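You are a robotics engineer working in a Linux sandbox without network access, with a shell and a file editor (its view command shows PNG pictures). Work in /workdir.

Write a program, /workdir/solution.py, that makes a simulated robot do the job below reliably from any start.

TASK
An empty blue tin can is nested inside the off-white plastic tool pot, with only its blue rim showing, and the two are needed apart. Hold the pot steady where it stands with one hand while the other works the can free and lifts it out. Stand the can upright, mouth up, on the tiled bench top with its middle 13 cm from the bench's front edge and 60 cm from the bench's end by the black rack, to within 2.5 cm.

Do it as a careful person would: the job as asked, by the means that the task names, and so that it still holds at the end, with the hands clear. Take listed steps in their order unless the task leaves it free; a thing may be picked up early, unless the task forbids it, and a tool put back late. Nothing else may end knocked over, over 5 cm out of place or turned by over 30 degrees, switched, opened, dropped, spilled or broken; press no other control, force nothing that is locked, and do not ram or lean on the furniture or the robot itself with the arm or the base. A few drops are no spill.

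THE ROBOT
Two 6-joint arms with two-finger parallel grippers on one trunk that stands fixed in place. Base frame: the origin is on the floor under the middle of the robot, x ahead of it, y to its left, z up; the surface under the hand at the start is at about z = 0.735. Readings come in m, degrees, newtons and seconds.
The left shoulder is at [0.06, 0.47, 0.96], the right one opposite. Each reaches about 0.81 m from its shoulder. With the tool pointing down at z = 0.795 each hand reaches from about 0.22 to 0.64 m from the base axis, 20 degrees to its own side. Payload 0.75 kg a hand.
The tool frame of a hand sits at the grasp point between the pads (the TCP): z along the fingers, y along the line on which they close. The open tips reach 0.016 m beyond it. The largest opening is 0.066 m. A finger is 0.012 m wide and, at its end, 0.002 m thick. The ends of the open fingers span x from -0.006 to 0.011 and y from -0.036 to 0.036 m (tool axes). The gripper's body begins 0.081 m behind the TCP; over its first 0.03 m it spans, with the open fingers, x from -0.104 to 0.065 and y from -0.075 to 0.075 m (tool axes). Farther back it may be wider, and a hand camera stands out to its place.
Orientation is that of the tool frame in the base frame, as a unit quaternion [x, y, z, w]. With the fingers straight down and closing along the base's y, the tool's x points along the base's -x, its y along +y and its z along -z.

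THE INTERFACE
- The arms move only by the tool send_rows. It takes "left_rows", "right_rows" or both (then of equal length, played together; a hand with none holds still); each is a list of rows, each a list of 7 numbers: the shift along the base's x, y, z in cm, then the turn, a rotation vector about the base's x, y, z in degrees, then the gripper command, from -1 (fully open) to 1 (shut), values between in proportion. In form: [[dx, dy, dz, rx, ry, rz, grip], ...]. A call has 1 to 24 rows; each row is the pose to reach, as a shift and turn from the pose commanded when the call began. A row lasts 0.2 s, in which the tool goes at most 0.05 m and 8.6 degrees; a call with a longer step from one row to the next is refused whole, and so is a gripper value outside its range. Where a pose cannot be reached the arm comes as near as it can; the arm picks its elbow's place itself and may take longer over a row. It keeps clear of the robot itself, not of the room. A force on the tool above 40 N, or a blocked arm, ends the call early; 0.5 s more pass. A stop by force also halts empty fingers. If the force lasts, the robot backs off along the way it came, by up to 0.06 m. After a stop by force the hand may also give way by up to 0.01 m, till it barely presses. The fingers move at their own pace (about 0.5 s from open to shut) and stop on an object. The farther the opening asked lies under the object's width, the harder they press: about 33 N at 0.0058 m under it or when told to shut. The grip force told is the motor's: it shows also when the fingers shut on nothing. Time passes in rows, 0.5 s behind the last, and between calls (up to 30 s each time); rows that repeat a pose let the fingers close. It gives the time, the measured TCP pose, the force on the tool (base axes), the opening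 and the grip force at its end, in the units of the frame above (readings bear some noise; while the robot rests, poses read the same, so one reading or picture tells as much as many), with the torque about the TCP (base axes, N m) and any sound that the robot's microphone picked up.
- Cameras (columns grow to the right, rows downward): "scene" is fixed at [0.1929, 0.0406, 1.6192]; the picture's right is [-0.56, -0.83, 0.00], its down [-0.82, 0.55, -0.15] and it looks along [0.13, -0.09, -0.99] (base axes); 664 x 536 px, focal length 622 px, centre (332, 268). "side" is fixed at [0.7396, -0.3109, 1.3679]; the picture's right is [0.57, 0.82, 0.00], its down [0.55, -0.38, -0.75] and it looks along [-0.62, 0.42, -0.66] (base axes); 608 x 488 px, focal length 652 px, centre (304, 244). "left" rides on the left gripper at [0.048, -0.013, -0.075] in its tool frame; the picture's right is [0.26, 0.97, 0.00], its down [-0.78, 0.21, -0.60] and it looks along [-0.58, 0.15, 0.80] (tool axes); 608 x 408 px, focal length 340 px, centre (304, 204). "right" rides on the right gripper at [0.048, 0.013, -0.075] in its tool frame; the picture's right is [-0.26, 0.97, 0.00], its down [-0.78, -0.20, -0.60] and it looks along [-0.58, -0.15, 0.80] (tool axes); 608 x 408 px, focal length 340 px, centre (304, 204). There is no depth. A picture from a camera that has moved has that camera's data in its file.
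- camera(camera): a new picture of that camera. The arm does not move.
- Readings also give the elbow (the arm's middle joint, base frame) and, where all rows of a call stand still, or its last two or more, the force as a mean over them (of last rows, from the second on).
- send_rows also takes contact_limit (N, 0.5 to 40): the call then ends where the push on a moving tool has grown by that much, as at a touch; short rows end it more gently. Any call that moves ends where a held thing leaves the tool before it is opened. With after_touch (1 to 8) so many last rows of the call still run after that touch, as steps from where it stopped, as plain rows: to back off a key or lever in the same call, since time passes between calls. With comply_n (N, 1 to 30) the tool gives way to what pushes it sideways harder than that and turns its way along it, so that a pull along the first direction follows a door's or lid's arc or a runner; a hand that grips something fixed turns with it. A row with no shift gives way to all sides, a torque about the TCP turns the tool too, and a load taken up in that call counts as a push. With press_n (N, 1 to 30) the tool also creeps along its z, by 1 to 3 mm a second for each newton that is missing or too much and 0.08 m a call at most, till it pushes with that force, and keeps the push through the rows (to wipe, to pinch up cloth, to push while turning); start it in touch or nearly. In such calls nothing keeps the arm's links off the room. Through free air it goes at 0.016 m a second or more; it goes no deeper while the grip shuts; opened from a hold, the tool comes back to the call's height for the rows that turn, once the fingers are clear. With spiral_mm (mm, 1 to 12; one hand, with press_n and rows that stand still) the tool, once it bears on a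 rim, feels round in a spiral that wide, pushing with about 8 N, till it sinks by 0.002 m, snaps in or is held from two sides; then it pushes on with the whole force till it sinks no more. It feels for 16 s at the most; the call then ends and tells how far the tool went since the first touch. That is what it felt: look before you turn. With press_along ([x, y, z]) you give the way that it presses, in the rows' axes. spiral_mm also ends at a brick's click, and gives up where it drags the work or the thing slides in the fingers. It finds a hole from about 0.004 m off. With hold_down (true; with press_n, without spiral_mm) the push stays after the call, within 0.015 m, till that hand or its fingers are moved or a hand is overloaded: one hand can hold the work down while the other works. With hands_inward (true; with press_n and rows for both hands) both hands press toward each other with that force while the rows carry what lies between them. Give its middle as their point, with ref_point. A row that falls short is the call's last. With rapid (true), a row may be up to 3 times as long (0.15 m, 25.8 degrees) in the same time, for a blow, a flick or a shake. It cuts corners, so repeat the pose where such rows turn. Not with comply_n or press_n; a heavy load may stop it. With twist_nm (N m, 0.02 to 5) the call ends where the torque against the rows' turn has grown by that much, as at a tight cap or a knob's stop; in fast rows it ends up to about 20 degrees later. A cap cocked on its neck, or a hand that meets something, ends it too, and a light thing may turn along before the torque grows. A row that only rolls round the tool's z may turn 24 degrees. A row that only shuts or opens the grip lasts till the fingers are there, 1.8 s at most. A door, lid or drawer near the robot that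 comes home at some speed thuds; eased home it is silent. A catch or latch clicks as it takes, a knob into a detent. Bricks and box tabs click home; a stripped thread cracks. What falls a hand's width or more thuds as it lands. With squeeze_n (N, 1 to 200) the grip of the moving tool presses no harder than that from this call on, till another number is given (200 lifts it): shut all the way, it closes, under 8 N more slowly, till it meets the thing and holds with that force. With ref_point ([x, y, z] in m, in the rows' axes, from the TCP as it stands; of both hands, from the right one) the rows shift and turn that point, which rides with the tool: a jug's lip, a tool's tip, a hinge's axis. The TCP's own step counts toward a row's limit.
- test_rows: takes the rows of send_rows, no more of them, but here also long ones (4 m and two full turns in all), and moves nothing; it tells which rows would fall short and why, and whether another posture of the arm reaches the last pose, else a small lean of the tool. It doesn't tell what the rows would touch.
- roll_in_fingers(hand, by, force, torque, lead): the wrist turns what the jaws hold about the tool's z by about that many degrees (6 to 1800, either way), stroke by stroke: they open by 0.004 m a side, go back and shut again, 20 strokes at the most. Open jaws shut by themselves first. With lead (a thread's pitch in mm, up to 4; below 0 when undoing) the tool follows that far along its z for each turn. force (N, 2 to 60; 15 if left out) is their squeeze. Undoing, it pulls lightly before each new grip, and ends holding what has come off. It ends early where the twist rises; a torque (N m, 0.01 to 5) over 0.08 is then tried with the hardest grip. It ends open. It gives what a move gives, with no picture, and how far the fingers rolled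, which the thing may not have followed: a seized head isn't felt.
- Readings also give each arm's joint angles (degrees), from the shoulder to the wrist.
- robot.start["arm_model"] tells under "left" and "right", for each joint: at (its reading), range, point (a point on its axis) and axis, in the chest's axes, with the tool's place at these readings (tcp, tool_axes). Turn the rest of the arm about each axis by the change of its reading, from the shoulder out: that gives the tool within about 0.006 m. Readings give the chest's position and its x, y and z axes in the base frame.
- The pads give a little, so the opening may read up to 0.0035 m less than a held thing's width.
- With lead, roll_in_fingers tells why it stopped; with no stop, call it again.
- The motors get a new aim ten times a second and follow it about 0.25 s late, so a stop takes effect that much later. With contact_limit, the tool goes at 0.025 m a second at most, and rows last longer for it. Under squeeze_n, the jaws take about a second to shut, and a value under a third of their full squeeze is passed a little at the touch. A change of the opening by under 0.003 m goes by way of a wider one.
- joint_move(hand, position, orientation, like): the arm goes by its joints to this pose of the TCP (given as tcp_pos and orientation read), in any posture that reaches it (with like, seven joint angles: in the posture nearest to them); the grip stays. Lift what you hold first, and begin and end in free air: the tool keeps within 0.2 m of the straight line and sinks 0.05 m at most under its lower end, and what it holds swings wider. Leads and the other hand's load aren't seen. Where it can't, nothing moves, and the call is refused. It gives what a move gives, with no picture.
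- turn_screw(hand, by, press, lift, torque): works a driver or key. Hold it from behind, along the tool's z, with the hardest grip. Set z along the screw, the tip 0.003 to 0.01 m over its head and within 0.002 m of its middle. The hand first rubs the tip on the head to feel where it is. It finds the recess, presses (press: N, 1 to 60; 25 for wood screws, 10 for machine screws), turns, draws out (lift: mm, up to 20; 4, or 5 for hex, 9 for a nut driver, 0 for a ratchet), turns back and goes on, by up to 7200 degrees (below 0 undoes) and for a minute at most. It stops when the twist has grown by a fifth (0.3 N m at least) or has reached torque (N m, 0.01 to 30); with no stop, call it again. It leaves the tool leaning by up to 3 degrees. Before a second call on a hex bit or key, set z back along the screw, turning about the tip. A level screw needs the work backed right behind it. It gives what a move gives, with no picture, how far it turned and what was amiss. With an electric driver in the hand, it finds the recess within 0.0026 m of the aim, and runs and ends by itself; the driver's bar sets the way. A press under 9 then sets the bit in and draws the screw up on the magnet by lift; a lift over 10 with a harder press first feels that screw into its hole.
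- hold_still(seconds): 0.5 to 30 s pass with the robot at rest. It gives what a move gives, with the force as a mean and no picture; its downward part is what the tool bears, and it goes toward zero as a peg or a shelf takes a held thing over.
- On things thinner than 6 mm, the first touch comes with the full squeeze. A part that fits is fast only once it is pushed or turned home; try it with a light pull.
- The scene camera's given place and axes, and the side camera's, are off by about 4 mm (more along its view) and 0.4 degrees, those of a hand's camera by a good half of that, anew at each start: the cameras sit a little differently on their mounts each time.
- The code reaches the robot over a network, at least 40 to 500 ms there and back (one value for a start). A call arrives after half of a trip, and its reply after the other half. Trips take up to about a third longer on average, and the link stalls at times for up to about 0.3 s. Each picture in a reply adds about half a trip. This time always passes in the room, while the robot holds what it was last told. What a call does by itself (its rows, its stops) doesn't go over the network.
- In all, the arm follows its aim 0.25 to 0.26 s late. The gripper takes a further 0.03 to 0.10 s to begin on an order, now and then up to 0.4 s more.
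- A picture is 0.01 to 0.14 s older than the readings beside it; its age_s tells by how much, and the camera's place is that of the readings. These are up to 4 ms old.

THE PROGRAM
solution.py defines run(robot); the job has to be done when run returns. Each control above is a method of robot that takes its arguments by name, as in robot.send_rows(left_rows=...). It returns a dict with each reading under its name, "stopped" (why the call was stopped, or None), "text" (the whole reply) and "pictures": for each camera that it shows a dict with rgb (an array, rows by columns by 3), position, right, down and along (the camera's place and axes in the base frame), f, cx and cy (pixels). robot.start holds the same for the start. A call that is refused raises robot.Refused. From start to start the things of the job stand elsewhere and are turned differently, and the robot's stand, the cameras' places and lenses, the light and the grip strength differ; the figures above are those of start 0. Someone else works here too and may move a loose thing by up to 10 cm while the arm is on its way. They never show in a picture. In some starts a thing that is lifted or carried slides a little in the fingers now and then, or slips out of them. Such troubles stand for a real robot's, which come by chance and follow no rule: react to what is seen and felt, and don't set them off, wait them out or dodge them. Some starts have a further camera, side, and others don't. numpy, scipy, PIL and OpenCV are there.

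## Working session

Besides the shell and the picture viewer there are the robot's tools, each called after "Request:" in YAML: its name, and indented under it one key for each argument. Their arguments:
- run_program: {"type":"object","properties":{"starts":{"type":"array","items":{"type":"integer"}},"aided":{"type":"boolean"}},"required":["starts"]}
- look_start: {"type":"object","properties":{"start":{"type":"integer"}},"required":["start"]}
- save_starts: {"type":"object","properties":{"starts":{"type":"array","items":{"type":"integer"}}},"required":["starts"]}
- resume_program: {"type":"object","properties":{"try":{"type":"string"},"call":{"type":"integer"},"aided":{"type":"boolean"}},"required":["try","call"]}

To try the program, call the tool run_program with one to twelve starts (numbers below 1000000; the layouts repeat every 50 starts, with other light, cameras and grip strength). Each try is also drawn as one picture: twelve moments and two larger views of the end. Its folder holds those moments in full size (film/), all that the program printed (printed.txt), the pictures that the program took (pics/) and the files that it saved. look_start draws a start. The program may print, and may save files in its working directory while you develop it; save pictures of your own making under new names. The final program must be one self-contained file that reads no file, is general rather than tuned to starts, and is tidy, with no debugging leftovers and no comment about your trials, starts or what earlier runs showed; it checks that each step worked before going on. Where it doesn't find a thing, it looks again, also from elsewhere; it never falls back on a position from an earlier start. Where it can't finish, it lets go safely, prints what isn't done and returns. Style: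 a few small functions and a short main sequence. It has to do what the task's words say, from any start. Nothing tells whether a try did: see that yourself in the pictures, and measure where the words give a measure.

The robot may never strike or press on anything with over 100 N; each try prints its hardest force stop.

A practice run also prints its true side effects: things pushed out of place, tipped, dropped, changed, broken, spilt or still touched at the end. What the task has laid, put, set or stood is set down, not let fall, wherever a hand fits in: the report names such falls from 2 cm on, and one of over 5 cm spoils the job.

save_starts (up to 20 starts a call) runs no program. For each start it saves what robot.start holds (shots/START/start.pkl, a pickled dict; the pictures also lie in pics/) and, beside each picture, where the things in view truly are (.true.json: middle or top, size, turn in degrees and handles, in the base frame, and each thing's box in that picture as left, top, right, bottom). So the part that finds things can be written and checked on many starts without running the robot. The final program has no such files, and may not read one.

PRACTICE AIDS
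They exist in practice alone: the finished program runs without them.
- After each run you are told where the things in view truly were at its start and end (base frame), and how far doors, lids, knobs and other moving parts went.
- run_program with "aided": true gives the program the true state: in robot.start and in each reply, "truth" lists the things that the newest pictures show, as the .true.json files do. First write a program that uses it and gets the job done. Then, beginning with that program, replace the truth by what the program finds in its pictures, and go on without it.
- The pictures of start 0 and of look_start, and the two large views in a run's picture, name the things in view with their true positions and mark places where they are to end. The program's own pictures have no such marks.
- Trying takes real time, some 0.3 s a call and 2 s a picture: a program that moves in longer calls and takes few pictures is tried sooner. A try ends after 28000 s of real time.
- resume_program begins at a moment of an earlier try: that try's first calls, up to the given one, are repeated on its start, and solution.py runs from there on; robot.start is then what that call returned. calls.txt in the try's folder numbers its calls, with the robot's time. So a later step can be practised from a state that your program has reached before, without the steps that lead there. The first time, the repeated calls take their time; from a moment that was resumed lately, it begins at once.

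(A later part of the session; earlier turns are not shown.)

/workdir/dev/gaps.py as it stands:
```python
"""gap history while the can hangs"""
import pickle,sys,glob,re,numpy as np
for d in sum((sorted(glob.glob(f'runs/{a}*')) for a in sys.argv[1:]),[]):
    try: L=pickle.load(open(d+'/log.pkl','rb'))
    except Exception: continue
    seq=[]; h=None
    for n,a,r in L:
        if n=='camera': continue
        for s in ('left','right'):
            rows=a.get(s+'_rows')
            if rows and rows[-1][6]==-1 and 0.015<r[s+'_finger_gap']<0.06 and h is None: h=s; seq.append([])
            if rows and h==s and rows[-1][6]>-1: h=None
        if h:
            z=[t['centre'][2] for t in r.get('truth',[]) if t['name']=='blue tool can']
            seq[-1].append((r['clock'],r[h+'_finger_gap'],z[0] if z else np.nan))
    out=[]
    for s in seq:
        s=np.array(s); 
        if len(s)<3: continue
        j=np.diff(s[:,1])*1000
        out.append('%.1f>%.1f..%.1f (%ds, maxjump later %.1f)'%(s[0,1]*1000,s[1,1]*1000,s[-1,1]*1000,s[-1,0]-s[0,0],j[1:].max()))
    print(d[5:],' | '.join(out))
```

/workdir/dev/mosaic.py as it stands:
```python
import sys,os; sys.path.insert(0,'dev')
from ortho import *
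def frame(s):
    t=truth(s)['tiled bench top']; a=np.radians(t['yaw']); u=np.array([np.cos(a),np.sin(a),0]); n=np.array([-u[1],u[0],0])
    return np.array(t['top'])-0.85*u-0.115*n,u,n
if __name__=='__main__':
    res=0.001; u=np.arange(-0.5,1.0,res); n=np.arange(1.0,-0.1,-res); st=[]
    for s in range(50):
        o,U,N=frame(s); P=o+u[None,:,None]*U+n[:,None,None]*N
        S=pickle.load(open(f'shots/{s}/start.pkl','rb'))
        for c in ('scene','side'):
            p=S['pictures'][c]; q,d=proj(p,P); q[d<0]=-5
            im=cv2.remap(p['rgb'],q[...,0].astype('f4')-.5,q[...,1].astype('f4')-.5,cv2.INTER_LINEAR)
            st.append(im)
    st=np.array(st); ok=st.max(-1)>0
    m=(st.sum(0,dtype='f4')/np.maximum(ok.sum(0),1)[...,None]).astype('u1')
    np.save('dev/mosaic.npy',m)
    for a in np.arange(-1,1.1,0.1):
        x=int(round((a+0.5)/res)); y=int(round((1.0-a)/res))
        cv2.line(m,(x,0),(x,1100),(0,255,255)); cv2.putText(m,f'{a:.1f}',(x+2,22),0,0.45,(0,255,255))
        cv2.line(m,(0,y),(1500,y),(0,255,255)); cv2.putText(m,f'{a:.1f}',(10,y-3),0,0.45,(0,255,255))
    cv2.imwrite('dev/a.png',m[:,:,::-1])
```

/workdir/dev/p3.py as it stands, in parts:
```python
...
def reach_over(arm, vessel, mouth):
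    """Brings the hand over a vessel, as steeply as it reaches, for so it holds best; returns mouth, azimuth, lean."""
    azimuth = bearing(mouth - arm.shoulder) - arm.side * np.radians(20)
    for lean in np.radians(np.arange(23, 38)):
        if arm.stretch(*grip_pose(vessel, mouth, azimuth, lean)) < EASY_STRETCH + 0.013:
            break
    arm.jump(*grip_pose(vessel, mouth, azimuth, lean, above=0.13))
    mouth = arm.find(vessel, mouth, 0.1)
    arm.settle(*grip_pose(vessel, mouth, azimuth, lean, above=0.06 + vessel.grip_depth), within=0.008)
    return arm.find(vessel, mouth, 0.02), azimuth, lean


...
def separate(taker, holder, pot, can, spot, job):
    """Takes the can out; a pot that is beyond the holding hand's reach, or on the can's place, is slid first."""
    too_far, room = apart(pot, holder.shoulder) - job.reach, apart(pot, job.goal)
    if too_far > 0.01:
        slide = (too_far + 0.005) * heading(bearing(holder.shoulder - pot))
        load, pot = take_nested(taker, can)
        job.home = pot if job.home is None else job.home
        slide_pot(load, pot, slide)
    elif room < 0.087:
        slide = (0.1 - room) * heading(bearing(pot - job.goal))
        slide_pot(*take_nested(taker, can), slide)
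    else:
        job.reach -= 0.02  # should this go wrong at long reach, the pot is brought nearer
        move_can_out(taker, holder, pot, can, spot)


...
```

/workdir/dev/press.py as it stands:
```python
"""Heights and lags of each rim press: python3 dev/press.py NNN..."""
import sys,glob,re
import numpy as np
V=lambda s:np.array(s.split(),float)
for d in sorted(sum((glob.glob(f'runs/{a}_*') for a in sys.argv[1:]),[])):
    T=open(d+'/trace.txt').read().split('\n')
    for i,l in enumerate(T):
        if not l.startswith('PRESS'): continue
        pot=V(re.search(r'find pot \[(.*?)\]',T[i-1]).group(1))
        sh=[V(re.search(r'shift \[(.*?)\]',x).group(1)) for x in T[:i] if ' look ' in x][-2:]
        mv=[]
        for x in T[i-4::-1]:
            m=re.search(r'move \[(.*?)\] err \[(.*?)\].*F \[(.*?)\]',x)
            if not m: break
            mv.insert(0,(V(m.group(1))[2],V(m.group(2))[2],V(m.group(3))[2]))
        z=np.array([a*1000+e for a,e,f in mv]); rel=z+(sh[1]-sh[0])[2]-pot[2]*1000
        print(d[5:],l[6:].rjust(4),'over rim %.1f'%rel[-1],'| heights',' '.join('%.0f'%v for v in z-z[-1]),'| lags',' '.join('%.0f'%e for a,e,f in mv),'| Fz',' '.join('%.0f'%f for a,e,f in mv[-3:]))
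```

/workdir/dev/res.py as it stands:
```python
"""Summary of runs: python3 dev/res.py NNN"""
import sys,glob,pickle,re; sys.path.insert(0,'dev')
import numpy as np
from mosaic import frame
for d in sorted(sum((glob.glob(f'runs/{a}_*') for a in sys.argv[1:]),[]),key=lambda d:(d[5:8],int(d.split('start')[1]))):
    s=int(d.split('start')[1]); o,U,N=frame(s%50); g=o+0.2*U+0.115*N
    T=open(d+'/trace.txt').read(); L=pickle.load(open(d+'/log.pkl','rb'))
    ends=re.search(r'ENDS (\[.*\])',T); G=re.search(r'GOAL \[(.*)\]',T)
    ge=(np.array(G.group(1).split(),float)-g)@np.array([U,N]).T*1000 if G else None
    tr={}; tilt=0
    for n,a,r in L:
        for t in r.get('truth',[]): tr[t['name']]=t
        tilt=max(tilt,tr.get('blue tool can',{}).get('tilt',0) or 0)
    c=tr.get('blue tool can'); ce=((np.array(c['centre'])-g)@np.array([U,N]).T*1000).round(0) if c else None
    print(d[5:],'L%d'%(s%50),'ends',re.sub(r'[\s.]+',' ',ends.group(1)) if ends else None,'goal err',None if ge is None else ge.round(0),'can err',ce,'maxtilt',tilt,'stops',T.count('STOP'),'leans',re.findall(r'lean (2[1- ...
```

Request:
run_program:
  starts: [335,35,135,435,485,385,379,29,479,494,344,369]
  aided: true

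```text
start 335: the program ran to its end; ended at 131 s after 68 calls; force stops 0; side effects: none; picture: runs/043_start335/film.png
truly, at the start (base frame, m): white tool pot middle [0.557, 0.02, 0.798], turned -45.0 degrees; blue tool can middle [0.561, 0.016, 0.794], turned -45.0 degrees; tiled bench top top [0.849, -0.354, 0.735], turned -45.0 degrees; green carrier bag middle [0.616, 0.244, 0.762]; brown scrap board middle [0.615, 0.276, 0.746], turned -70.0 degrees; yellow scrap board middle [0.686, 0.231, 0.758], turned -13.0 degrees; key scrap board middle [0.686, 0.198, 0.746], turned -35.0 degrees; stored circuit board middle [0.745, 0.401, 0.755], turned -48.0 degrees
truly, at the end (base frame, m): white tool pot middle [0.56, 0.022, 0.798], turned -41.0 degrees; blue tool can middle [0.391, 0.105, 0.79], turned -45.0 degrees
Done

start 35: the program ran to its end; ended at 170 s after 82 calls; force stops 0; side effects: none; picture: runs/043_start35/film.png
truly, at the start (base frame, m): white tool pot middle [0.557, 0.02, 0.798], turned -45.0 degrees; blue tool can middle [0.561, 0.016, 0.794], turned -45.0 degrees; tiled bench top top [0.849, -0.354, 0.735], turned -45.0 degrees; green carrier bag middle [0.616, 0.244, 0.762]; brown scrap board middle [0.615, 0.276, 0.746], turned -70.0 degrees; yellow scrap board middle [0.686, 0.231, 0.758], turned -13.0 degrees; key scrap board middle [0.686, 0.198, 0.746], turned -35.0 degrees
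truly, at the end (base frame, m): white tool pot middle [0.562, 0.027, 0.798], turned -35.0 degrees; blue tool can middle [0.391, 0.106, 0.79], turned -45.0 degrees
Done

start 135: the program ran to its end; ended at 124 s after 68 calls; force stops 0; side effects: none; picture: runs/043_start135/film.png
truly, at the start (base frame, m): white tool pot middle [0.557, 0.02, 0.798], turned -45.0 degrees; blue tool can middle [0.561, 0.016, 0.794], turned -45.0 degrees; tiled bench top top [0.849, -0.354, 0.735], turned -45.0 degrees; green carrier bag middle [0.616, 0.244, 0.762]; brown scrap board middle [0.615, 0.276, 0.746], turned -70.0 degrees; yellow scrap board middle [0.686, 0.231, 0.758], turned -13.0 degrees; key scrap board middle [0.686, 0.198, 0.746], turned -35.0 degrees
truly, at the end (base frame, m): white tool pot middle [0.56, 0.025, 0.798], turned -43.0 degrees; blue tool can middle [0.391, 0.106, 0.79], turned -43.0 degrees; tiled bench top top [0.849, -0.354, 0.735], turned -45.0 degrees; white woven sack middle [0.656, 0.635, 0.846], turned -45.0 degrees
truly, parts that move: long nose pliers handle turns from 0 (shut) to 32 (open) degrees: 0 at the start, 0 to 0 on the way, 0 at the end; cooker power key slides from 0 (shut) to 2 (open) mm: -0 at the start, -0 to -0 on the way, -0 at the end; cooker more key slides from 0 (shut) to 1 (open) mm: -0 at the start, -0 to -0 on the way, -0 at the end; cooker fry key slides from 0 (shut) to 1 (open) mm: -0 at the start, -0 to -0 on the way, -0 at the end; cooker timer key slides from 0 (shut) to 1 (open) mm: -0 at the start, -0 to -0 on the way, -0 at the end
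RUBS 0.01630270639191489
Done

start 435: the program ran to its end; ended at 139 s after 73 calls; force stops 0; side effects: none; picture: runs/043_start435/film.png
truly, at the start (base frame, m): white tool pot middle [0.557, 0.02, 0.798], turned -45.0 degrees; blue tool can middle [0.561, 0.016, 0.794], turned -45.0 degrees; tiled bench top top [0.849, -0.354, 0.735], turned -45.0 degrees; green carrier bag middle [0.616, 0.244, 0.762]; brown scrap board middle [0.615, 0.276, 0.746], turned -70.0 degrees
truly, at the end (base frame, m): white tool pot middle [0.564, 0.029, 0.798], turned -32.0 degrees; blue tool can middle [0.392, 0.108, 0.79], turned -42.0 degrees; white woven sack middle [0.656, 0.635, 0.846], turned -45.0 degrees
truly, parts that move: long nose pliers handle turns from 0 (shut) to 32 (open) degrees: 0 at the start, 0 to 0 on the way, 0 at the end
Done

start 485: the program ran to its end; ended at 159 s after 80 calls; force stops 0; side effects: none; picture: runs/043_start485/film.png
truly, at the start (base frame, m): white tool pot middle [0.557, 0.02, 0.798], turned -45.0 degrees; blue tool can middle [0.561, 0.016, 0.794], turned -45.0 degrees; tiled bench top top [0.849, -0.353, 0.735], turned -45.0 degrees; green carrier bag middle [0.616, 0.244, 0.762]; brown scrap board middle [0.615, 0.276, 0.746], turned -70.0 degrees; yellow scrap board middle [0.686, 0.231, 0.758], turned -13.0 degrees; key scrap board middle [0.686, 0.198, 0.746], turned -35.0 degrees
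truly, at the end (base frame, m): white tool pot middle [0.557, 0.023, 0.798], turned -45.0 degrees; blue tool can middle [0.392, 0.107, 0.79], turned -46.0 degrees; white woven sack middle [0.656, 0.635, 0.846], turned -45.0 degrees
truly, parts that move: long nose pliers handle turns from 0 (shut) to 32 (open) degrees: 0 at the start, 0 to 0 on the way, 0 at the end
RUBS 0.018972823235572367
Done

start 385: the program ran to its end; ended at 172 s after 81 calls; force stops 0; side effects: none; picture: runs/043_start385/film.png
truly, at the start (base frame, m): white tool pot middle [0.557, 0.02, 0.798], turned -45.0 degrees; blue tool can middle [0.561, 0.016, 0.794], turned -45.0 degrees; tiled bench top top [0.849, -0.354, 0.735], turned -45.0 degrees; green carrier bag middle [0.616, 0.244, 0.762]; brown scrap board middle [0.615, 0.276, 0.746], turned -70.0 degrees; yellow scrap board middle [0.686, 0.231, 0.758], turned -13.0 degrees; key scrap board middle [0.686, 0.198, 0.746], turned -35.0 degrees; cooker less key middle [0.763, 0.397, 0.895], slid to -0.0 (shut 0.0, open 0.001); cooker more key middle [0.78, 0.379, 0.895], slid to -0.0 (shut 0.0, open 0.001); cooker rice key middle [0.797, 0.362, 0.895], slid to -0.0 (shut 0.0, open 0.001); cooker timer key middle [0.782, 0.401, 0.895], slid to -0.0 (shut 0.0, open 0.001); cooker soup key middle [0.799, 0.384, 0.895], slid to -0.0 (shut 0.0, open 0.001); stored circuit board middle [0.745, 0.401, 0.755], turned -48.0 degrees
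truly, at the end (base frame, m): white tool pot middle [0.562, 0.022, 0.798], turned -46.0 degrees; blue tool can middle [0.393, 0.104, 0.79], turned -46.0 degrees; white woven sack middle [0.656, 0.635, 0.846], turned -45.0 degrees
truly, parts that move: cooker less key slides from 0 (shut) to 1 (open) mm: -0 at the start, -0 to -0 on the way, -0 at the end; cooker more key slides from 0 (shut) to 1 (open) mm: -0 at the start, -0 to -0 on the way, -0 at the end; cooker rice key slides from 0 (shut) to 1 (open) mm: -0 at the start, -0 to -0 on the way, -0 at the end; cooker timer key slides from 0 (shut) to 1 (open) mm: -0 at the start, -0 to -0 on the way, -0 at the end; cooker soup key slides from 0 (shut) to 1 (open) mm: -0 at the start, -0 to -0 on the way, -0 at the end
Done

start 379: the program ran to its end; ended at 150 s after 83 calls; force stops 0; side effects: none; picture: runs/043_start379/film.png
truly, at the start (base frame, m): white tool pot middle [0.57, -0.038, 0.798], turned -45.0 degrees; blue tool can middle [0.573, -0.041, 0.794], turned -45.0 degrees; tiled bench top top [0.884, -0.389, 0.735], turned -45.0 degrees; green carrier bag middle [0.651, 0.209, 0.762]; brown scrap board middle [0.651, 0.241, 0.746], turned -70.0 degrees
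truly, at the end (base frame, m): white tool pot middle [0.572, -0.043, 0.798], turned -45.0 degrees; blue tool can middle [0.428, 0.068, 0.79], turned -40.0 degrees
RUBS 0.015901302813881246
Done

start 29: the program ran to its end; ended at 138 s after 70 calls; force stops 0; side effects: none; picture: runs/043_start29/film.png
truly, at the start (base frame, m): white tool pot middle [0.57, -0.038, 0.798], turned -45.0 degrees; blue tool can middle [0.573, -0.041, 0.794], turned -45.0 degrees; tiled bench top top [0.884, -0.389, 0.735], turned -45.0 degrees; green carrier bag middle [0.651, 0.209, 0.762]; brown scrap board middle [0.651, 0.241, 0.746], turned -70.0 degrees
truly, at the end (base frame, m): white tool pot middle [0.573, -0.042, 0.798], turned -44.0 degrees; blue tool can middle [0.423, 0.067, 0.79], turned -35.0 degrees
RUBS 0.018960718029447543
Done

start 479: the program ran to its end; ended at 123 s after 68 calls; force stops 0; side effects: none; picture: runs/043_start479/film.png
truly, at the start (base frame, m): white tool pot middle [0.57, -0.038, 0.798], turned -45.0 degrees; blue tool can middle [0.573, -0.042, 0.794], turned -45.0 degrees; tiled bench top top [0.884, -0.389, 0.735], turned -45.0 degrees; green carrier bag middle [0.651, 0.209, 0.762]; brown scrap board middle [0.651, 0.24, 0.746], turned -70.0 degrees; yellow scrap board middle [0.721, 0.195, 0.758], turned -13.0 degrees; key scrap board middle [0.721, 0.163, 0.746], turned -35.0 degrees
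truly, at the end (base frame, m): white tool pot middle [0.572, -0.038, 0.798], turned -45.0 degrees; blue tool can middle [0.427, 0.07, 0.79], turned -35.0 degrees
Done

start 494: the program ran to its end; ended at 233 s after 126 calls; force stops 0; side effects: none; picture: runs/043_start494/film.png
truly, at the start (base frame, m): white tool pot middle [0.649, -0.168, 0.798], turned -45.0 degrees; blue tool can middle [0.653, -0.172, 0.794], turned -45.0 degrees; tiled bench top top [0.849, -0.354, 0.735], turned -45.0 degrees; green carrier bag middle [0.616, 0.244, 0.762]; brown scrap board middle [0.615, 0.276, 0.746], turned -70.0 degrees; key scrap board middle [0.686, 0.198, 0.746], turned -35.0 degrees; yellow scrap board middle [0.686, 0.231, 0.758], turned -13.0 degrees
truly, at the end (base frame, m): white tool pot middle [0.652, -0.173, 0.798], turned -46.0 degrees; blue tool can middle [0.389, 0.098, 0.79], turned -33.0 degrees; tiled bench top top [0.849, -0.354, 0.735], turned -45.0 degrees
truly, parts that move: power strip switch turns from -12 (shut) to 12 (open) degrees: 12 at the start, 12 to 12 on the way, 12 at the end
Done

start 344: the program ran to its end; ended at 378 s after 196 calls; force stops 0; side effects: none; picture: runs/043_start344/film.png
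truly, at the start (base frame, m): white tool pot middle [0.649, -0.168, 0.798], turned -45.0 degrees; blue tool can middle [0.653, -0.172, 0.794], turned -45.0 degrees; tiled bench top top [0.849, -0.354, 0.735], turned -45.0 degrees; green carrier bag middle [0.616, 0.244, 0.762]; brown scrap board middle [0.615, 0.276, 0.746], turned -70.0 degrees; key scrap board middle [0.686, 0.198, 0.746], turned -35.0 degrees; yellow scrap board middle [0.686, 0.231, 0.758], turned -13.0 degrees
truly, at the end (base frame, m): white tool pot middle [0.651, -0.174, 0.798], turned -48.0 degrees; blue tool can middle [0.395, 0.107, 0.79], turned -22.0 degrees; tiled bench top top [0.849, -0.354, 0.735], turned -45.0 degrees
truly, parts that move: long nose pliers handle turns from 0 (shut) to 32 (open) degrees: 0 at the start, 0 to 0 on the way, 0 at the end
Setback: the fingers do not come to lie well on the pot's rim
Done

start 369: the program ran to its end; ended at 136 s after 73 calls; force stops 0; side effects: none; picture: runs/043_start369/film.png
truly, at the start (base frame, m): white tool pot middle [0.414, -0.052, 0.798], turned -45.0 degrees; blue tool can middle [0.418, -0.056, 0.794], turned -45.0 degrees; tiled bench top top [0.813, -0.318, 0.735], turned -45.0 degrees; green carrier bag middle [0.581, 0.279, 0.762]; brown scrap board middle [0.58, 0.311, 0.746], turned -70.0 degrees; key scrap board middle [0.651, 0.233, 0.746], turned -35.0 degrees; yellow scrap board middle [0.651, 0.266, 0.758], turned -13.0 degrees
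truly, at the end (base frame, m): white tool pot middle [0.416, -0.055, 0.798], turned -43.0 degrees; blue tool can middle [0.362, 0.145, 0.79], turned -36.0 degrees; white woven sack middle [0.621, 0.67, 0.846], turned -45.0 degrees
Done
```

```bash
cd /workdir; python3 dev/res.py 043 | sed 's/ends \[[^]]*\]//; s/held.*//'; python3 dev/gaps.py 043; python3 dev/press.py 043 | grep -E "344|435"; grep -v "mouth\| look " runs/043_start435/trace.txt | awk '/R jump.*lean 65/{f=1} f' | sed -n '7,40p' | cut -c1-205
```

```text
043_start29 L29  goal err [-1.  2.] can err [ 2. -4.] maxtilt 8 stops 0 leans ['37'] 
043_start35 L35  goal err [-5. -3.] can err [1. 1.] maxtilt 9 stops 0 leans ['35'] 
043_start135 L35  goal err [9. 2.] can err [1. 1.] maxtilt 9 stops 0 leans ['37'] 
043_start335 L35  goal err [9. 3.] can err [2. 1.] maxtilt 9 stops 0 leans ['37'] 
043_start344 L44  goal err [-13.  11.] can err [3. 5.] maxtilt 12 stops 0 leans ['34', '30', '28', '32'] 
043_start369 L19  goal err [-4.  5.] can err [4. 8.] maxtilt 17 stops 0 leans ['23'] 
043_start379 L29  goal err [-1.  2.] can err [4. 1.] maxtilt 8 stops 0 leans ['37'] 
043_start385 L35  goal err [ 3. -2.] can err [4. 1.] maxtilt 9 stops 0 leans ['37'] 
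043_start435 L35  goal err [9. 5.] can err [0. 4.] maxtilt 9 stops 0 leans ['37'] 
043_start479 L29  goal err [0. 3.] can err [2. 1.] maxtilt 8 stops 0 leans ['36'] 
043_start485 L35  goal err [-1. -4.] can err [1. 3.] maxtilt 11 stops 0 leans ['37'] 
043_start494 L44  goal err [-3.  5.] can err [ 5. -6.] maxtilt 9 stops 0 leans ['34', '28', '31'] 
043_start135 33.2>39.2..40.8 (43s, maxjump later 0.8)
043_start29 25.7>40.3..40.9 (49s, maxjump later 0.3)
043_start335 33.3>39.3..40.0 (44s, maxjump later 0.3)
043_start344 33.6>39.1..39.4 (16s, maxjump later 0.3) | 31.9>33.1..33.8 (17s, maxjump later 0.3) | 27.6>28.1..30.0 (44s, maxjump later 0.3) | 41.3>55.4..55.7 (18s, maxjump later 0.3)
043_start35 34.0>39.3..40.3 (47s, maxjump later 0.3)
043_start369 24.5>31.2..33.2 (39s, maxjump later 0.8)
043_start379 29.9>39.8..39.9 (44s, maxjump later 0.1)
043_start385 35.1>39.2..40.2 (49s, maxjump later 0.3)
043_start435 33.2>39.2..40.2 (44s, maxjump later 0.2)
043_start479 38.4>40.0..40.6 (42s, maxjump later 0.2)
043_start485 34.2>39.3..39.9 (46s, maxjump later 0.4)
043_start494 36.3>39.6..40.0 (16s, maxjump later 0.2) | 35.8>39.6..39.9 (45s, maxjump later 0.2) | 48.0>55.0..55.4 (21s, maxjump later 0.2)
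043_start344  7.0 over rim 8.0 | heights 10 6 8 12 1 1 0 0 | lags -2 -5 -4 0 -3 1 5 8 | Fz -10 -13 3
043_start344  6.0 over rim 8.4 | heights 13 8 11 5 13 1 1 0 | lags 1 0 4 -3 5 2 6 9 | Fz -9 -9 -9
043_start344  5.0 over rim 5.7 | heights 18 10 11 14 9 4 1 1 0 | lags 5 0 1 4 -1 2 4 8 10 | Fz 1 -5 -2
043_start344  5.0 over rim 8.1 | heights 6 10 6 8 8 0 0 0 | lags -5 4 -1 1 1 2 6 9 | Fz -15 8 3
043_start344  1.5 over rim 6.8 | heights 15 11 3 0 0 0 | lags 3 -0 -0 1 5 8 | Fz 4 8 5
043_start435 -2.0 over rim 11.5 | heights 7 0 0 0 | lags -0 1 5 9 | Fz 9 10 10
043_start435  0.5 over rim 11.2 | heights 13 10 0 0 0 | lags 0 2 -0 4 7 | Fz 5 8 12
 25 t44 R set_gap 0.0 at [ 0.5161 -0.0113  0.8894] F [-0.6 -2.3  4.8] gap 0.0 | pot [0.557, 0.02, 0.798] y-45.0 t0; can [0.561, 0.016, 0.794] y-45.0 t0;
 26 t45 R move [ 0.5168 -0.0096  0.8785] err [-0.3 -0.2 -0.5] [-0.1 -0.1 -0. ] F [-10.5 -11.7   6.7] gap 0.0 | pot [0.557, 0.02, 0.798] y-45.0 t0; can [0.561, 0.016, 0.794] y-45.0 t0;
 27 t46 R move [ 0.5168 -0.0096  0.8705] err [-0.7  2.1  0.9] [ 0.  -0.2 -0. ] F [ -9.5 -11.9   8.7] gap 0.0 | pot [0.557, 0.02, 0.798] y-45.0 t0; can [0.561, 0.016, 0.794] y-45.0 t0;
 28 t48 R move [ 0.5168 -0.0096  0.8665] err [-0.5  2.9  4.9] [-0.1 -0.5  0.3] F [-7.6 -7.1 10. ] gap 0.0 | pot [0.557, 0.02, 0.798] y-45.0 t0; can [0.561, 0.016, 0.794] y-45.0 t0;
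 29 t50 R move [ 0.5168 -0.0096  0.8625] err [0.3 3.9 8.8] [ 0.4 -0.7  0.6] F [-1.9 -2.9  9.6] gap 0.0 | pot [0.557, 0.02, 0.798] y-45.0 t0; can [0.561, 0.016, 0.794] y-45.0 t0;
 30 t50 R find pot [0.5622 0.0166 0.8604] score 0.81 moved [0.2 1.  0.2]
PRESS -2.0
 31 t54 R move [ 0.5172 -0.0043  0.884 ] err [ 1.5 -0.3  0.1] [ 0.1 -0.3 -0.1] F [-1.3  0.1 -9.1] gap 0.0 | pot [0.557, 0.02, 0.798] y-45.0 t0; can [0.561, 0.016, 0.794] y-45.0 t0;
 32 t55 R move [ 0.5155 -0.0053  0.88  ] err [-0.5  1.6  1.6] [0.1 0.1 0.3] F [11.3 14.4 -8.6] gap 0.0 | pot [0.557, 0.02, 0.798] y-45.0 t0; can [0.561, 0.016, 0.794] y-45.0 t0;
 33 t57 R move [ 0.5155 -0.0053  0.872 ] err [-2.7  2.5 -0.1] [-0.3  0.1  0.6] F [0.8 0.2 5. ] gap 0.0 | pot [0.557, 0.02, 0.798] y-45.0 t0; can [0.561, 0.016, 0.794] y-45.0 t0;
 34 t59 R move [ 0.5155 -0.0053  0.868 ] err [-2.5  2.4  3.7] [-0.2 -0.4  0.4] F [-7.  -8.3  8.5] gap 0.0 | pot [0.557, 0.02, 0.798] y-45.0 t0; can [0.561, 0.016, 0.794] y-45.0 t0;
 35 t60 R move [ 0.5155 -0.0053  0.864 ] err [-0.4  4.4  7.4] [ 0.4 -0.7  0.2] F [-10.9 -11.8  12. ] gap 0.0 | pot [0.559, 0.021, 0.798] y-45.0 t0; can [0.562, 0.017, 0.794] y-45.0 t0;
 36 t60 R find pot [0.5636 0.0177 0.8603] score 0.74 moved [ 1.4  1.1 -0.1]
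PRESS 0.5
 37 t64 L jump [0.5582 0.0308 0.9697] err [-1.2  3.4  9.2] q [ 36.9  43.3   0.   46.5  17.3  56.7 149.5] lean 37
 38 t64 L find can [0.5695 0.0145 0.8449] score 0.90 moved [ 2.4  0.4 -0.4]
 39 t68 L move [0.568  0.0173 0.9063] err [-0.8  0.2 -5.7] [ 0.3 -0.2 -0.2] F [-21.5  17.3  -1.5] gap 0.066 | pot [0.559, 0.021, 0.798] y-45.0 t0; can [0.563, 0.018, 0.794] y-45.0 t0;
 40 t68 L find can [0.5698 0.014  0.847 ] score 0.97 moved [ 0.3 -0.5  2.1]
 41 t68 L find pot [0.5668 0.0175 0.8607] score 0.85 moved [-3.   3.6  0.7]
 42 t73 L set_gap 0.005 at [0.569  0.0154 0.9013] F [-2.7  3.2  3.1] gap 0.0056 | pot [0.56, 0.022, 0.798] y-45.0 t0; can [0.563, 0.018, 0.794] y-45.0 t0;
 43 t75 L move [0.572  0.0085 0.8724] err [-0.2  0.5 -0.6] [0.3 0.3 0.3] F [-19.7  15.7   1.1] gap 0.0056 | pot [0.56, 0.022, 0.798] y-45.0 t0; can [0.563, 0.018, 0.794] y-45.0 t0;
 44 t78 L move [0.5757 0.0017 0.8414] err [1.2 0.3 1.3] [-0.3  0.2 -0.1] F [-8.8  7.3  4.4] gap 0.0054 | pot [0.56, 0.022, 0.798] y-45.0 t0; can [0.564, 0.016, 0.794] y-46.0 t0;
 45 t84 L set_gap 0.066 at [0.5812 0.0037 0.8511] F [ 6.3 -3.   5.6] gap 0.0332 | pot [0.566, 0.018, 0.798] y-46.0 t0; can [0.57, 0.012, 0.794] y-48.0 t0;
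     held [ 2.7 -8.1  1.4]
     drift 4.6
 47 t87 L move [0.5725 0.0212 0.8667] err [-5.2 -4.2 -8.3] [ 0.5  0.4 -1.2] F [ 21.7 -19.8  -3.8] gap 0.0392 | pot [0.567, 0.024, 0.799] y-40.0 t2; can [0.563, 0.021, 0.798] y-47.0 t3;
     drift 3.3
 48 t90 L move [0.5703 0.0256 0.8982] err [  2.9   4.9 -12.5] [0.4 1.2 0.8] F [  2.   -2.9 -11.8] gap 0.0392 | pot [0.565, 0.028, 0.798] y-33.0 t0; can [0.568, 0.035, 0.826] y-45.0 t3;
     drift 5.3
 49 t92 L move [0.569  0.0283 0.928 ] err [-3.   0.1 -1.9] [ 0.4  0.2 -0.3] F [ 24.7 -16.9  -4.9] gap 0.0394 | pot [0.564, 0.029, 0.798] y-32.0 t0; can [0.562, 0.032, 0.866] y-47.0 t4;
     drift 5.3
 50 t96 L move [0.5636 0.0388 1.0118] err [3.6 3.1 0.6] [ 0.4 -0.   0.5] F [ 3.2 -3.5 -9.6] gap 0.0394 | pot [0.564, 0.029, 0.798] y-32.0 t0; can [0.565, 0.042, 0.953] y-46.0 t8;
 51 t98 R move [ 0.5152 -0.001   0.8835] err [ 3.5 -2.3  2.5] [ 0.3 -0.1 -0.4] F [ 11.   13.5 -11.2] gap 0.0 | pot [0.564, 0.029, 0.798] y-32.0 t0; can [0.565, 0.042, 0.955] y-46.0 t9;
 52 t100 R move [ 0.4675 -0.0279  0.9561] err [-0.3  0.5  0.6] [ 0.2  0.2 -0.2] F [11.2 12.7 -6.3] gap 0.0 | pot [0.564, 0.029, 0.798] y-32.0 t0; can [0.566, 0.042, 0.957] y-46.0 t9;
```

```bash
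cd /workdir; sed -i 's/np.arange(23, 38)/np.arange(23, 36)/; s/slide = (too_far + 0.005) \*/slide = (too_far + 0.02) */' dev/p3.py; grep -n "arange(23\|too_far" dev/p3.py; sh dev/build.sh
```

```text
103:    for lean in np.radians(np.arange(23, 36)):
213:    too_far, room = apart(pot, holder.shoulder) - job.reach, apart(pot, job.goal)
214:    if too_far > 0.01:
215:        slide = (too_far + 0.02) * heading(bearing(holder.shoulder - pot))
built
```

Request:
run_program:
  starts: [335,35,135,435,385,379,29,344,459,610,495,303]
  aided: true

```text
start 335: the program ran to its end; ended at 148 s after 79 calls; force stops 0; side effects: none; picture: runs/044_start335/film.png
truly, at the start (base frame, m): white tool pot middle [0.557, 0.02, 0.798], turned -45.0 degrees; blue tool can middle [0.561, 0.016, 0.794], turned -45.0 degrees; tiled bench top top [0.849, -0.354, 0.735], turned -45.0 degrees; green carrier bag middle [0.616, 0.244, 0.762]; brown scrap board middle [0.615, 0.276, 0.746], turned -70.0 degrees; yellow scrap board middle [0.686, 0.231, 0.758], turned -13.0 degrees; key scrap board middle [0.686, 0.198, 0.746], turned -35.0 degrees; stored circuit board middle [0.745, 0.401, 0.755], turned -48.0 degrees
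truly, at the end (base frame, m): white tool pot middle [0.558, 0.021, 0.798], turned -48.0 degrees; blue tool can middle [0.394, 0.104, 0.79], turned -46.0 degrees
truly, parts that move: long nose pliers handle turns from 0 (shut) to 32 (open) degrees: 0 at the start, 0 to 0 on the way, 0 at the end
Done

start 35: the program ran to its end; ended at 172 s after 81 calls; force stops 0; side effects: none; picture: runs/044_start35/film.png
truly, at the start (base frame, m): white tool pot middle [0.557, 0.02, 0.798], turned -45.0 degrees; blue tool can middle [0.561, 0.016, 0.794], turned -45.0 degrees; tiled bench top top [0.849, -0.354, 0.735], turned -45.0 degrees; green carrier bag middle [0.616, 0.244, 0.762]; brown scrap board middle [0.615, 0.276, 0.746], turned -70.0 degrees; yellow scrap board middle [0.686, 0.231, 0.758], turned -13.0 degrees; key scrap board middle [0.686, 0.198, 0.746], turned -35.0 degrees
truly, at the end (base frame, m): white tool pot middle [0.561, 0.029, 0.798], turned -36.0 degrees; blue tool can middle [0.394, 0.104, 0.79], turned -46.0 degrees
Done

start 135: the program ran to its end; ended at 180 s after 100 calls; force stops 0; side effects: none; picture: runs/044_start135/film.png
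truly, at the start (base frame, m): white tool pot middle [0.557, 0.02, 0.798], turned -45.0 degrees; blue tool can middle [0.561, 0.016, 0.794], turned -45.0 degrees; tiled bench top top [0.849, -0.354, 0.735], turned -45.0 degrees; green carrier bag middle [0.616, 0.244, 0.762]; brown scrap board middle [0.615, 0.276, 0.746], turned -70.0 degrees; yellow scrap board middle [0.686, 0.231, 0.758], turned -13.0 degrees; key scrap board middle [0.686, 0.198, 0.746], turned -35.0 degrees
truly, at the end (base frame, m): white tool pot middle [0.56, 0.028, 0.798], turned -37.0 degrees; blue tool can middle [0.391, 0.108, 0.79], turned 17.0 degrees; tiled bench top top [0.849, -0.354, 0.735], turned -45.0 degrees; white woven sack middle [0.656, 0.635, 0.846], turned -45.0 degrees
truly, parts that move: long nose pliers handle turns from 0 (shut) to 32 (open) degrees: 0 at the start, 0 to 0 on the way, 0 at the end; cooker power key slides from 0 (shut) to 2 (open) mm: -0 at the start, -0 to -0 on the way, -0 at the end; cooker more key slides from 0 (shut) to 1 (open) mm: -0 at the start, -0 to -0 on the way, -0 at the end; cooker fry key slides from 0 (shut) to 1 (open) mm: -0 at the start, -0 to -0 on the way, -0 at the end; cooker timer key slides from 0 (shut) to 1 (open) mm: -0 at the start, -0 to -0 on the way, -0 at the end
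RUBS 0.015705379711198564
Done

start 435: the program ran to its end; ended at 136 s after 72 calls; force stops 0; side effects: none; picture: runs/044_start435/film.png
truly, at the start (base frame, m): white tool pot middle [0.557, 0.02, 0.798], turned -45.0 degrees; blue tool can middle [0.561, 0.016, 0.794], turned -45.0 degrees; tiled bench top top [0.849, -0.354, 0.735], turned -45.0 degrees; green carrier bag middle [0.616, 0.244, 0.762]; brown scrap board middle [0.615, 0.276, 0.746], turned -70.0 degrees
truly, at the end (base frame, m): white tool pot middle [0.561, 0.023, 0.798], turned -41.0 degrees; blue tool can middle [0.396, 0.105, 0.79], turned -42.0 degrees; white woven sack middle [0.656, 0.635, 0.846], turned -45.0 degrees
truly, parts that move: long nose pliers handle turns from 0 (shut) to 32 (open) degrees: 0 at the start, 0 to 0 on the way, 0 at the end
Done

start 385: the program ran to its end; ended at 287 s after 147 calls; force stops 0; side effects: tool can tipped; picture: runs/044_start385/film.png
truly, at the start (base frame, m): white tool pot middle [0.557, 0.02, 0.798], turned -45.0 degrees; blue tool can middle [0.561, 0.016, 0.794], turned -45.0 degrees; tiled bench top top [0.849, -0.354, 0.735], turned -45.0 degrees; green carrier bag middle [0.616, 0.244, 0.762]; brown scrap board middle [0.615, 0.276, 0.746], turned -70.0 degrees; yellow scrap board middle [0.686, 0.231, 0.758], turned -13.0 degrees; key scrap board middle [0.686, 0.198, 0.746], turned -35.0 degrees; cooker less key middle [0.763, 0.397, 0.895], slid to -0.0 (shut 0.0, open 0.001); cooker more key middle [0.78, 0.379, 0.895], slid to -0.0 (shut 0.0, open 0.001); cooker rice key middle [0.797, 0.362, 0.895], slid to -0.0 (shut 0.0, open 0.001); cooker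 timer key middle [0.782, 0.401, 0.895], slid to -0.0 (shut 0.0, open 0.001); cooker soup key middle [0.799, 0.384, 0.895], slid to -0.0 (shut 0.0, open 0.001); stored circuit board middle [0.745, 0.401, 0.755], turned -48.0 degrees
truly, at the end (base frame, m): white tool pot middle [0.56, 0.021, 0.798], turned -41.0 degrees; blue tool can middle [0.408, -0.066, 0.769], turned -158.0 degrees; white woven sack middle [0.656, 0.635, 0.846], turned -45.0 degrees
truly, parts that move: cooker less key slides from 0 (shut) to 1 (open) mm: -0 at the start, -0 to -0 on the way, -0 at the end; cooker more key slides from 0 (shut) to 1 (open) mm: -0 at the start, -0 to -0 on the way, -0 at the end; cooker rice key slides from 0 (shut) to 1 (open) mm: -0 at the start, -0 to -0 on the way, -0 at the end; cooker timer key slides from 0 (shut) to 1 (open) mm: -0 at the start, -0 to -0 on the way, -0 at the end; cooker soup key slides from 0 (shut) to 1 (open) mm: -0 at the start, -0 to -0 on the way, -0 at the end
Setback: the can slipped off the fingers
Setback: the can is not to be seen standing
Setback: the can is not to be seen standing
Setback: the can is not to be seen standing
Setback: the can is not to be seen standing
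Setback: the can is not to be seen standing
Setback: the can is not to be seen standing
Setback: the can is not to be seen standing
Not done: the can has not been stood at its place outside the pot.

start 379: the program ran to its end; ended at 152 s after 84 calls; force stops 0; side effects: none; picture: runs/044_start379/film.png
truly, at the start (base frame, m): white tool pot middle [0.57, -0.038, 0.798], turned -45.0 degrees; blue tool can middle [0.573, -0.041, 0.794], turned -45.0 degrees; tiled bench top top [0.884, -0.389, 0.735], turned -45.0 degrees; green carrier bag middle [0.651, 0.209, 0.762]; brown scrap board middle [0.651, 0.241, 0.746], turned -70.0 degrees
truly, at the end (base frame, m): white tool pot middle [0.572, -0.039, 0.798], turned -45.0 degrees; blue tool can middle [0.428, 0.068, 0.79], turned -37.0 degrees
Done

start 29: the program ran to its end; ended at 138 s after 69 calls; force stops 0; side effects: none; picture: runs/044_start29/film.png
truly, at the start (base frame, m): white tool pot middle [0.57, -0.038, 0.798], turned -45.0 degrees; blue tool can middle [0.573, -0.041, 0.794], turned -45.0 degrees; tiled bench top top [0.884, -0.389, 0.735], turned -45.0 degrees; green carrier bag middle [0.651, 0.209, 0.762]; brown scrap board middle [0.651, 0.241, 0.746], turned -70.0 degrees
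truly, at the end (base frame, m): white tool pot middle [0.571, -0.04, 0.798], turned -47.0 degrees; blue tool can middle [0.431, 0.07, 0.79], turned -42.0 degrees
RUBS 0.015928714676069267
Done

start 344: the program ran to its end; ended at 254 s after 131 calls; force stops 0; side effects: none; picture: runs/044_start344/film.png
truly, at the start (base frame, m): white tool pot middle [0.649, -0.168, 0.798], turned -45.0 degrees; blue tool can middle [0.653, -0.172, 0.794], turned -45.0 degrees; tiled bench top top [0.849, -0.354, 0.735], turned -45.0 degrees; green carrier bag middle [0.616, 0.244, 0.762]; brown scrap board middle [0.615, 0.276, 0.746], turned -70.0 degrees; key scrap board middle [0.686, 0.198, 0.746], turned -35.0 degrees; yellow scrap board middle [0.686, 0.231, 0.758], turned -13.0 degrees
truly, at the end (base frame, m): white tool pot middle [0.649, -0.174, 0.798], turned -37.0 degrees; blue tool can middle [0.398, 0.109, 0.79], turned -21.0 degrees; tiled bench top top [0.849, -0.354, 0.735], turned -45.0 degrees
truly, parts that move: long nose pliers handle turns from 0 (shut) to 32 (open) degrees: 0 at the start, 0 to 0 on the way, 0 at the end
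Done

start 459: the program ran to its end; ended at 245 s after 117 calls; force stops 0; side effects: none; picture: runs/044_start459/film.png
truly, at the start (base frame, m): white tool pot middle [0.634, -0.224, 0.798], turned -45.0 degrees; blue tool can middle [0.638, -0.228, 0.794], turned -45.0 degrees; tiled bench top top [0.849, -0.424, 0.735], turned -45.0 degrees; green carrier bag middle [0.616, 0.173, 0.762]; brown scrap board middle [0.615, 0.205, 0.746], turned -70.0 degrees; key scrap board middle [0.686, 0.127, 0.746], turned -35.0 degrees; yellow scrap board middle [0.686, 0.16, 0.758], turned -13.0 degrees
truly, at the end (base frame, m): white tool pot middle [0.639, -0.226, 0.798], turned -47.0 degrees; blue tool can middle [0.396, 0.033, 0.79], turned -32.0 degrees; white woven sack middle [0.656, 0.564, 0.846], turned -45.0 degrees
truly, parts that move: cooker less key slides from 0 (shut) to 1 (open) mm: -0 at the start, -0 to -0 on the way, -0 at the end; black clip jaw turns from 0 (shut) to 28 (open) degrees: -0 at the start, -0 to -0 on the way, -0 at the end; long nose pliers handle turns from 0 (shut) to 32 (open) degrees: 0 at the start, 0 to 0 on the way, 0 at the end
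Done

start 610: the program ran to its end; ended at 287 s after 131 calls; force stops 0; side effects: none; picture: runs/044_start610/film.png
truly, at the start (base frame, m): white tool pot middle [0.621, -0.211, 0.798], turned -45.0 degrees; blue tool can middle [0.624, -0.214, 0.794], turned -45.0 degrees; tiled bench top top [0.849, -0.424, 0.735], turned -45.0 degrees; green carrier bag middle [0.616, 0.173, 0.762]; brown scrap board middle [0.615, 0.205, 0.746], turned -70.0 degrees; yellow scrap board middle [0.686, 0.16, 0.758], turned -13.0 degrees; key scrap board middle [0.686, 0.127, 0.746], turned -35.0 degrees
truly, at the end (base frame, m): white tool pot middle [0.628, -0.211, 0.798], turned -46.0 degrees; blue tool can middle [0.398, 0.036, 0.79], turned -31.0 degrees; white woven sack middle [0.656, 0.564, 0.846], turned -45.0 degrees
truly, parts that move: long nose pliers handle turns from 0 (shut) to 32 (open) degrees: 0 at the start, 0 to 0 on the way, 0 at the end
Done

start 495: the program ran to its end; ended at 435 s after 240 calls; force stops 2, the hardest at 40 N; side effects: none; picture: runs/044_start495/film.png
truly, at the start (base frame, m): white tool pot middle [0.643, -0.233, 0.798], turned -45.0 degrees; blue tool can middle [0.647, -0.237, 0.794], turned -45.0 degrees; tiled bench top top [0.849, -0.424, 0.735], turned -45.0 degrees
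truly, at the end (base frame, m): white tool pot middle [0.643, -0.233, 0.798], turned -32.0 degrees; blue tool can middle [0.393, 0.03, 0.79], turned -34.0 degrees; white woven sack middle [0.656, 0.564, 0.846], turned -45.0 degrees
truly, parts that move: red clip jaw turns from 0 (shut) to 28 (open) degrees: -0 at the start, -0 to -0 on the way, -0 at the end; black clip jaw turns from 0 (shut) to 28 (open) degrees: -0 at the start, -0 to -0 on the way, -0 at the end; long nose pliers handle turns from 0 (shut) to 32 (open) degrees: 0 at the start, 0 to 0 on the way, 0 at the end
Setback: the fingers do not get into the can
Setback: the fingers do not get into the can
Done

start 303: the program ran to its end; ended at 219 s after 120 calls; force stops 0; side effects: none; picture: runs/044_start303/film.png
truly, at the start (base frame, m): white tool pot middle [0.613, -0.132, 0.798], turned -45.0 degrees; blue tool can middle [0.617, -0.136, 0.794], turned -45.0 degrees; tiled bench top top [0.849, -0.353, 0.735], turned -45.0 degrees; green carrier bag middle [0.616, 0.244, 0.762]; brown scrap board middle [0.615, 0.276, 0.746], turned -70.0 degrees; key scrap board middle [0.686, 0.198, 0.746], turned -35.0 degrees; yellow scrap board middle [0.686, 0.231, 0.758], turned -13.0 degrees
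truly, at the end (base frame, m): white tool pot middle [0.614, -0.136, 0.798], turned -46.0 degrees; blue tool can middle [0.39, 0.098, 0.79], turned -32.0 degrees; white woven sack middle [0.656, 0.635, 0.846], turned -45.0 degrees
Done
```

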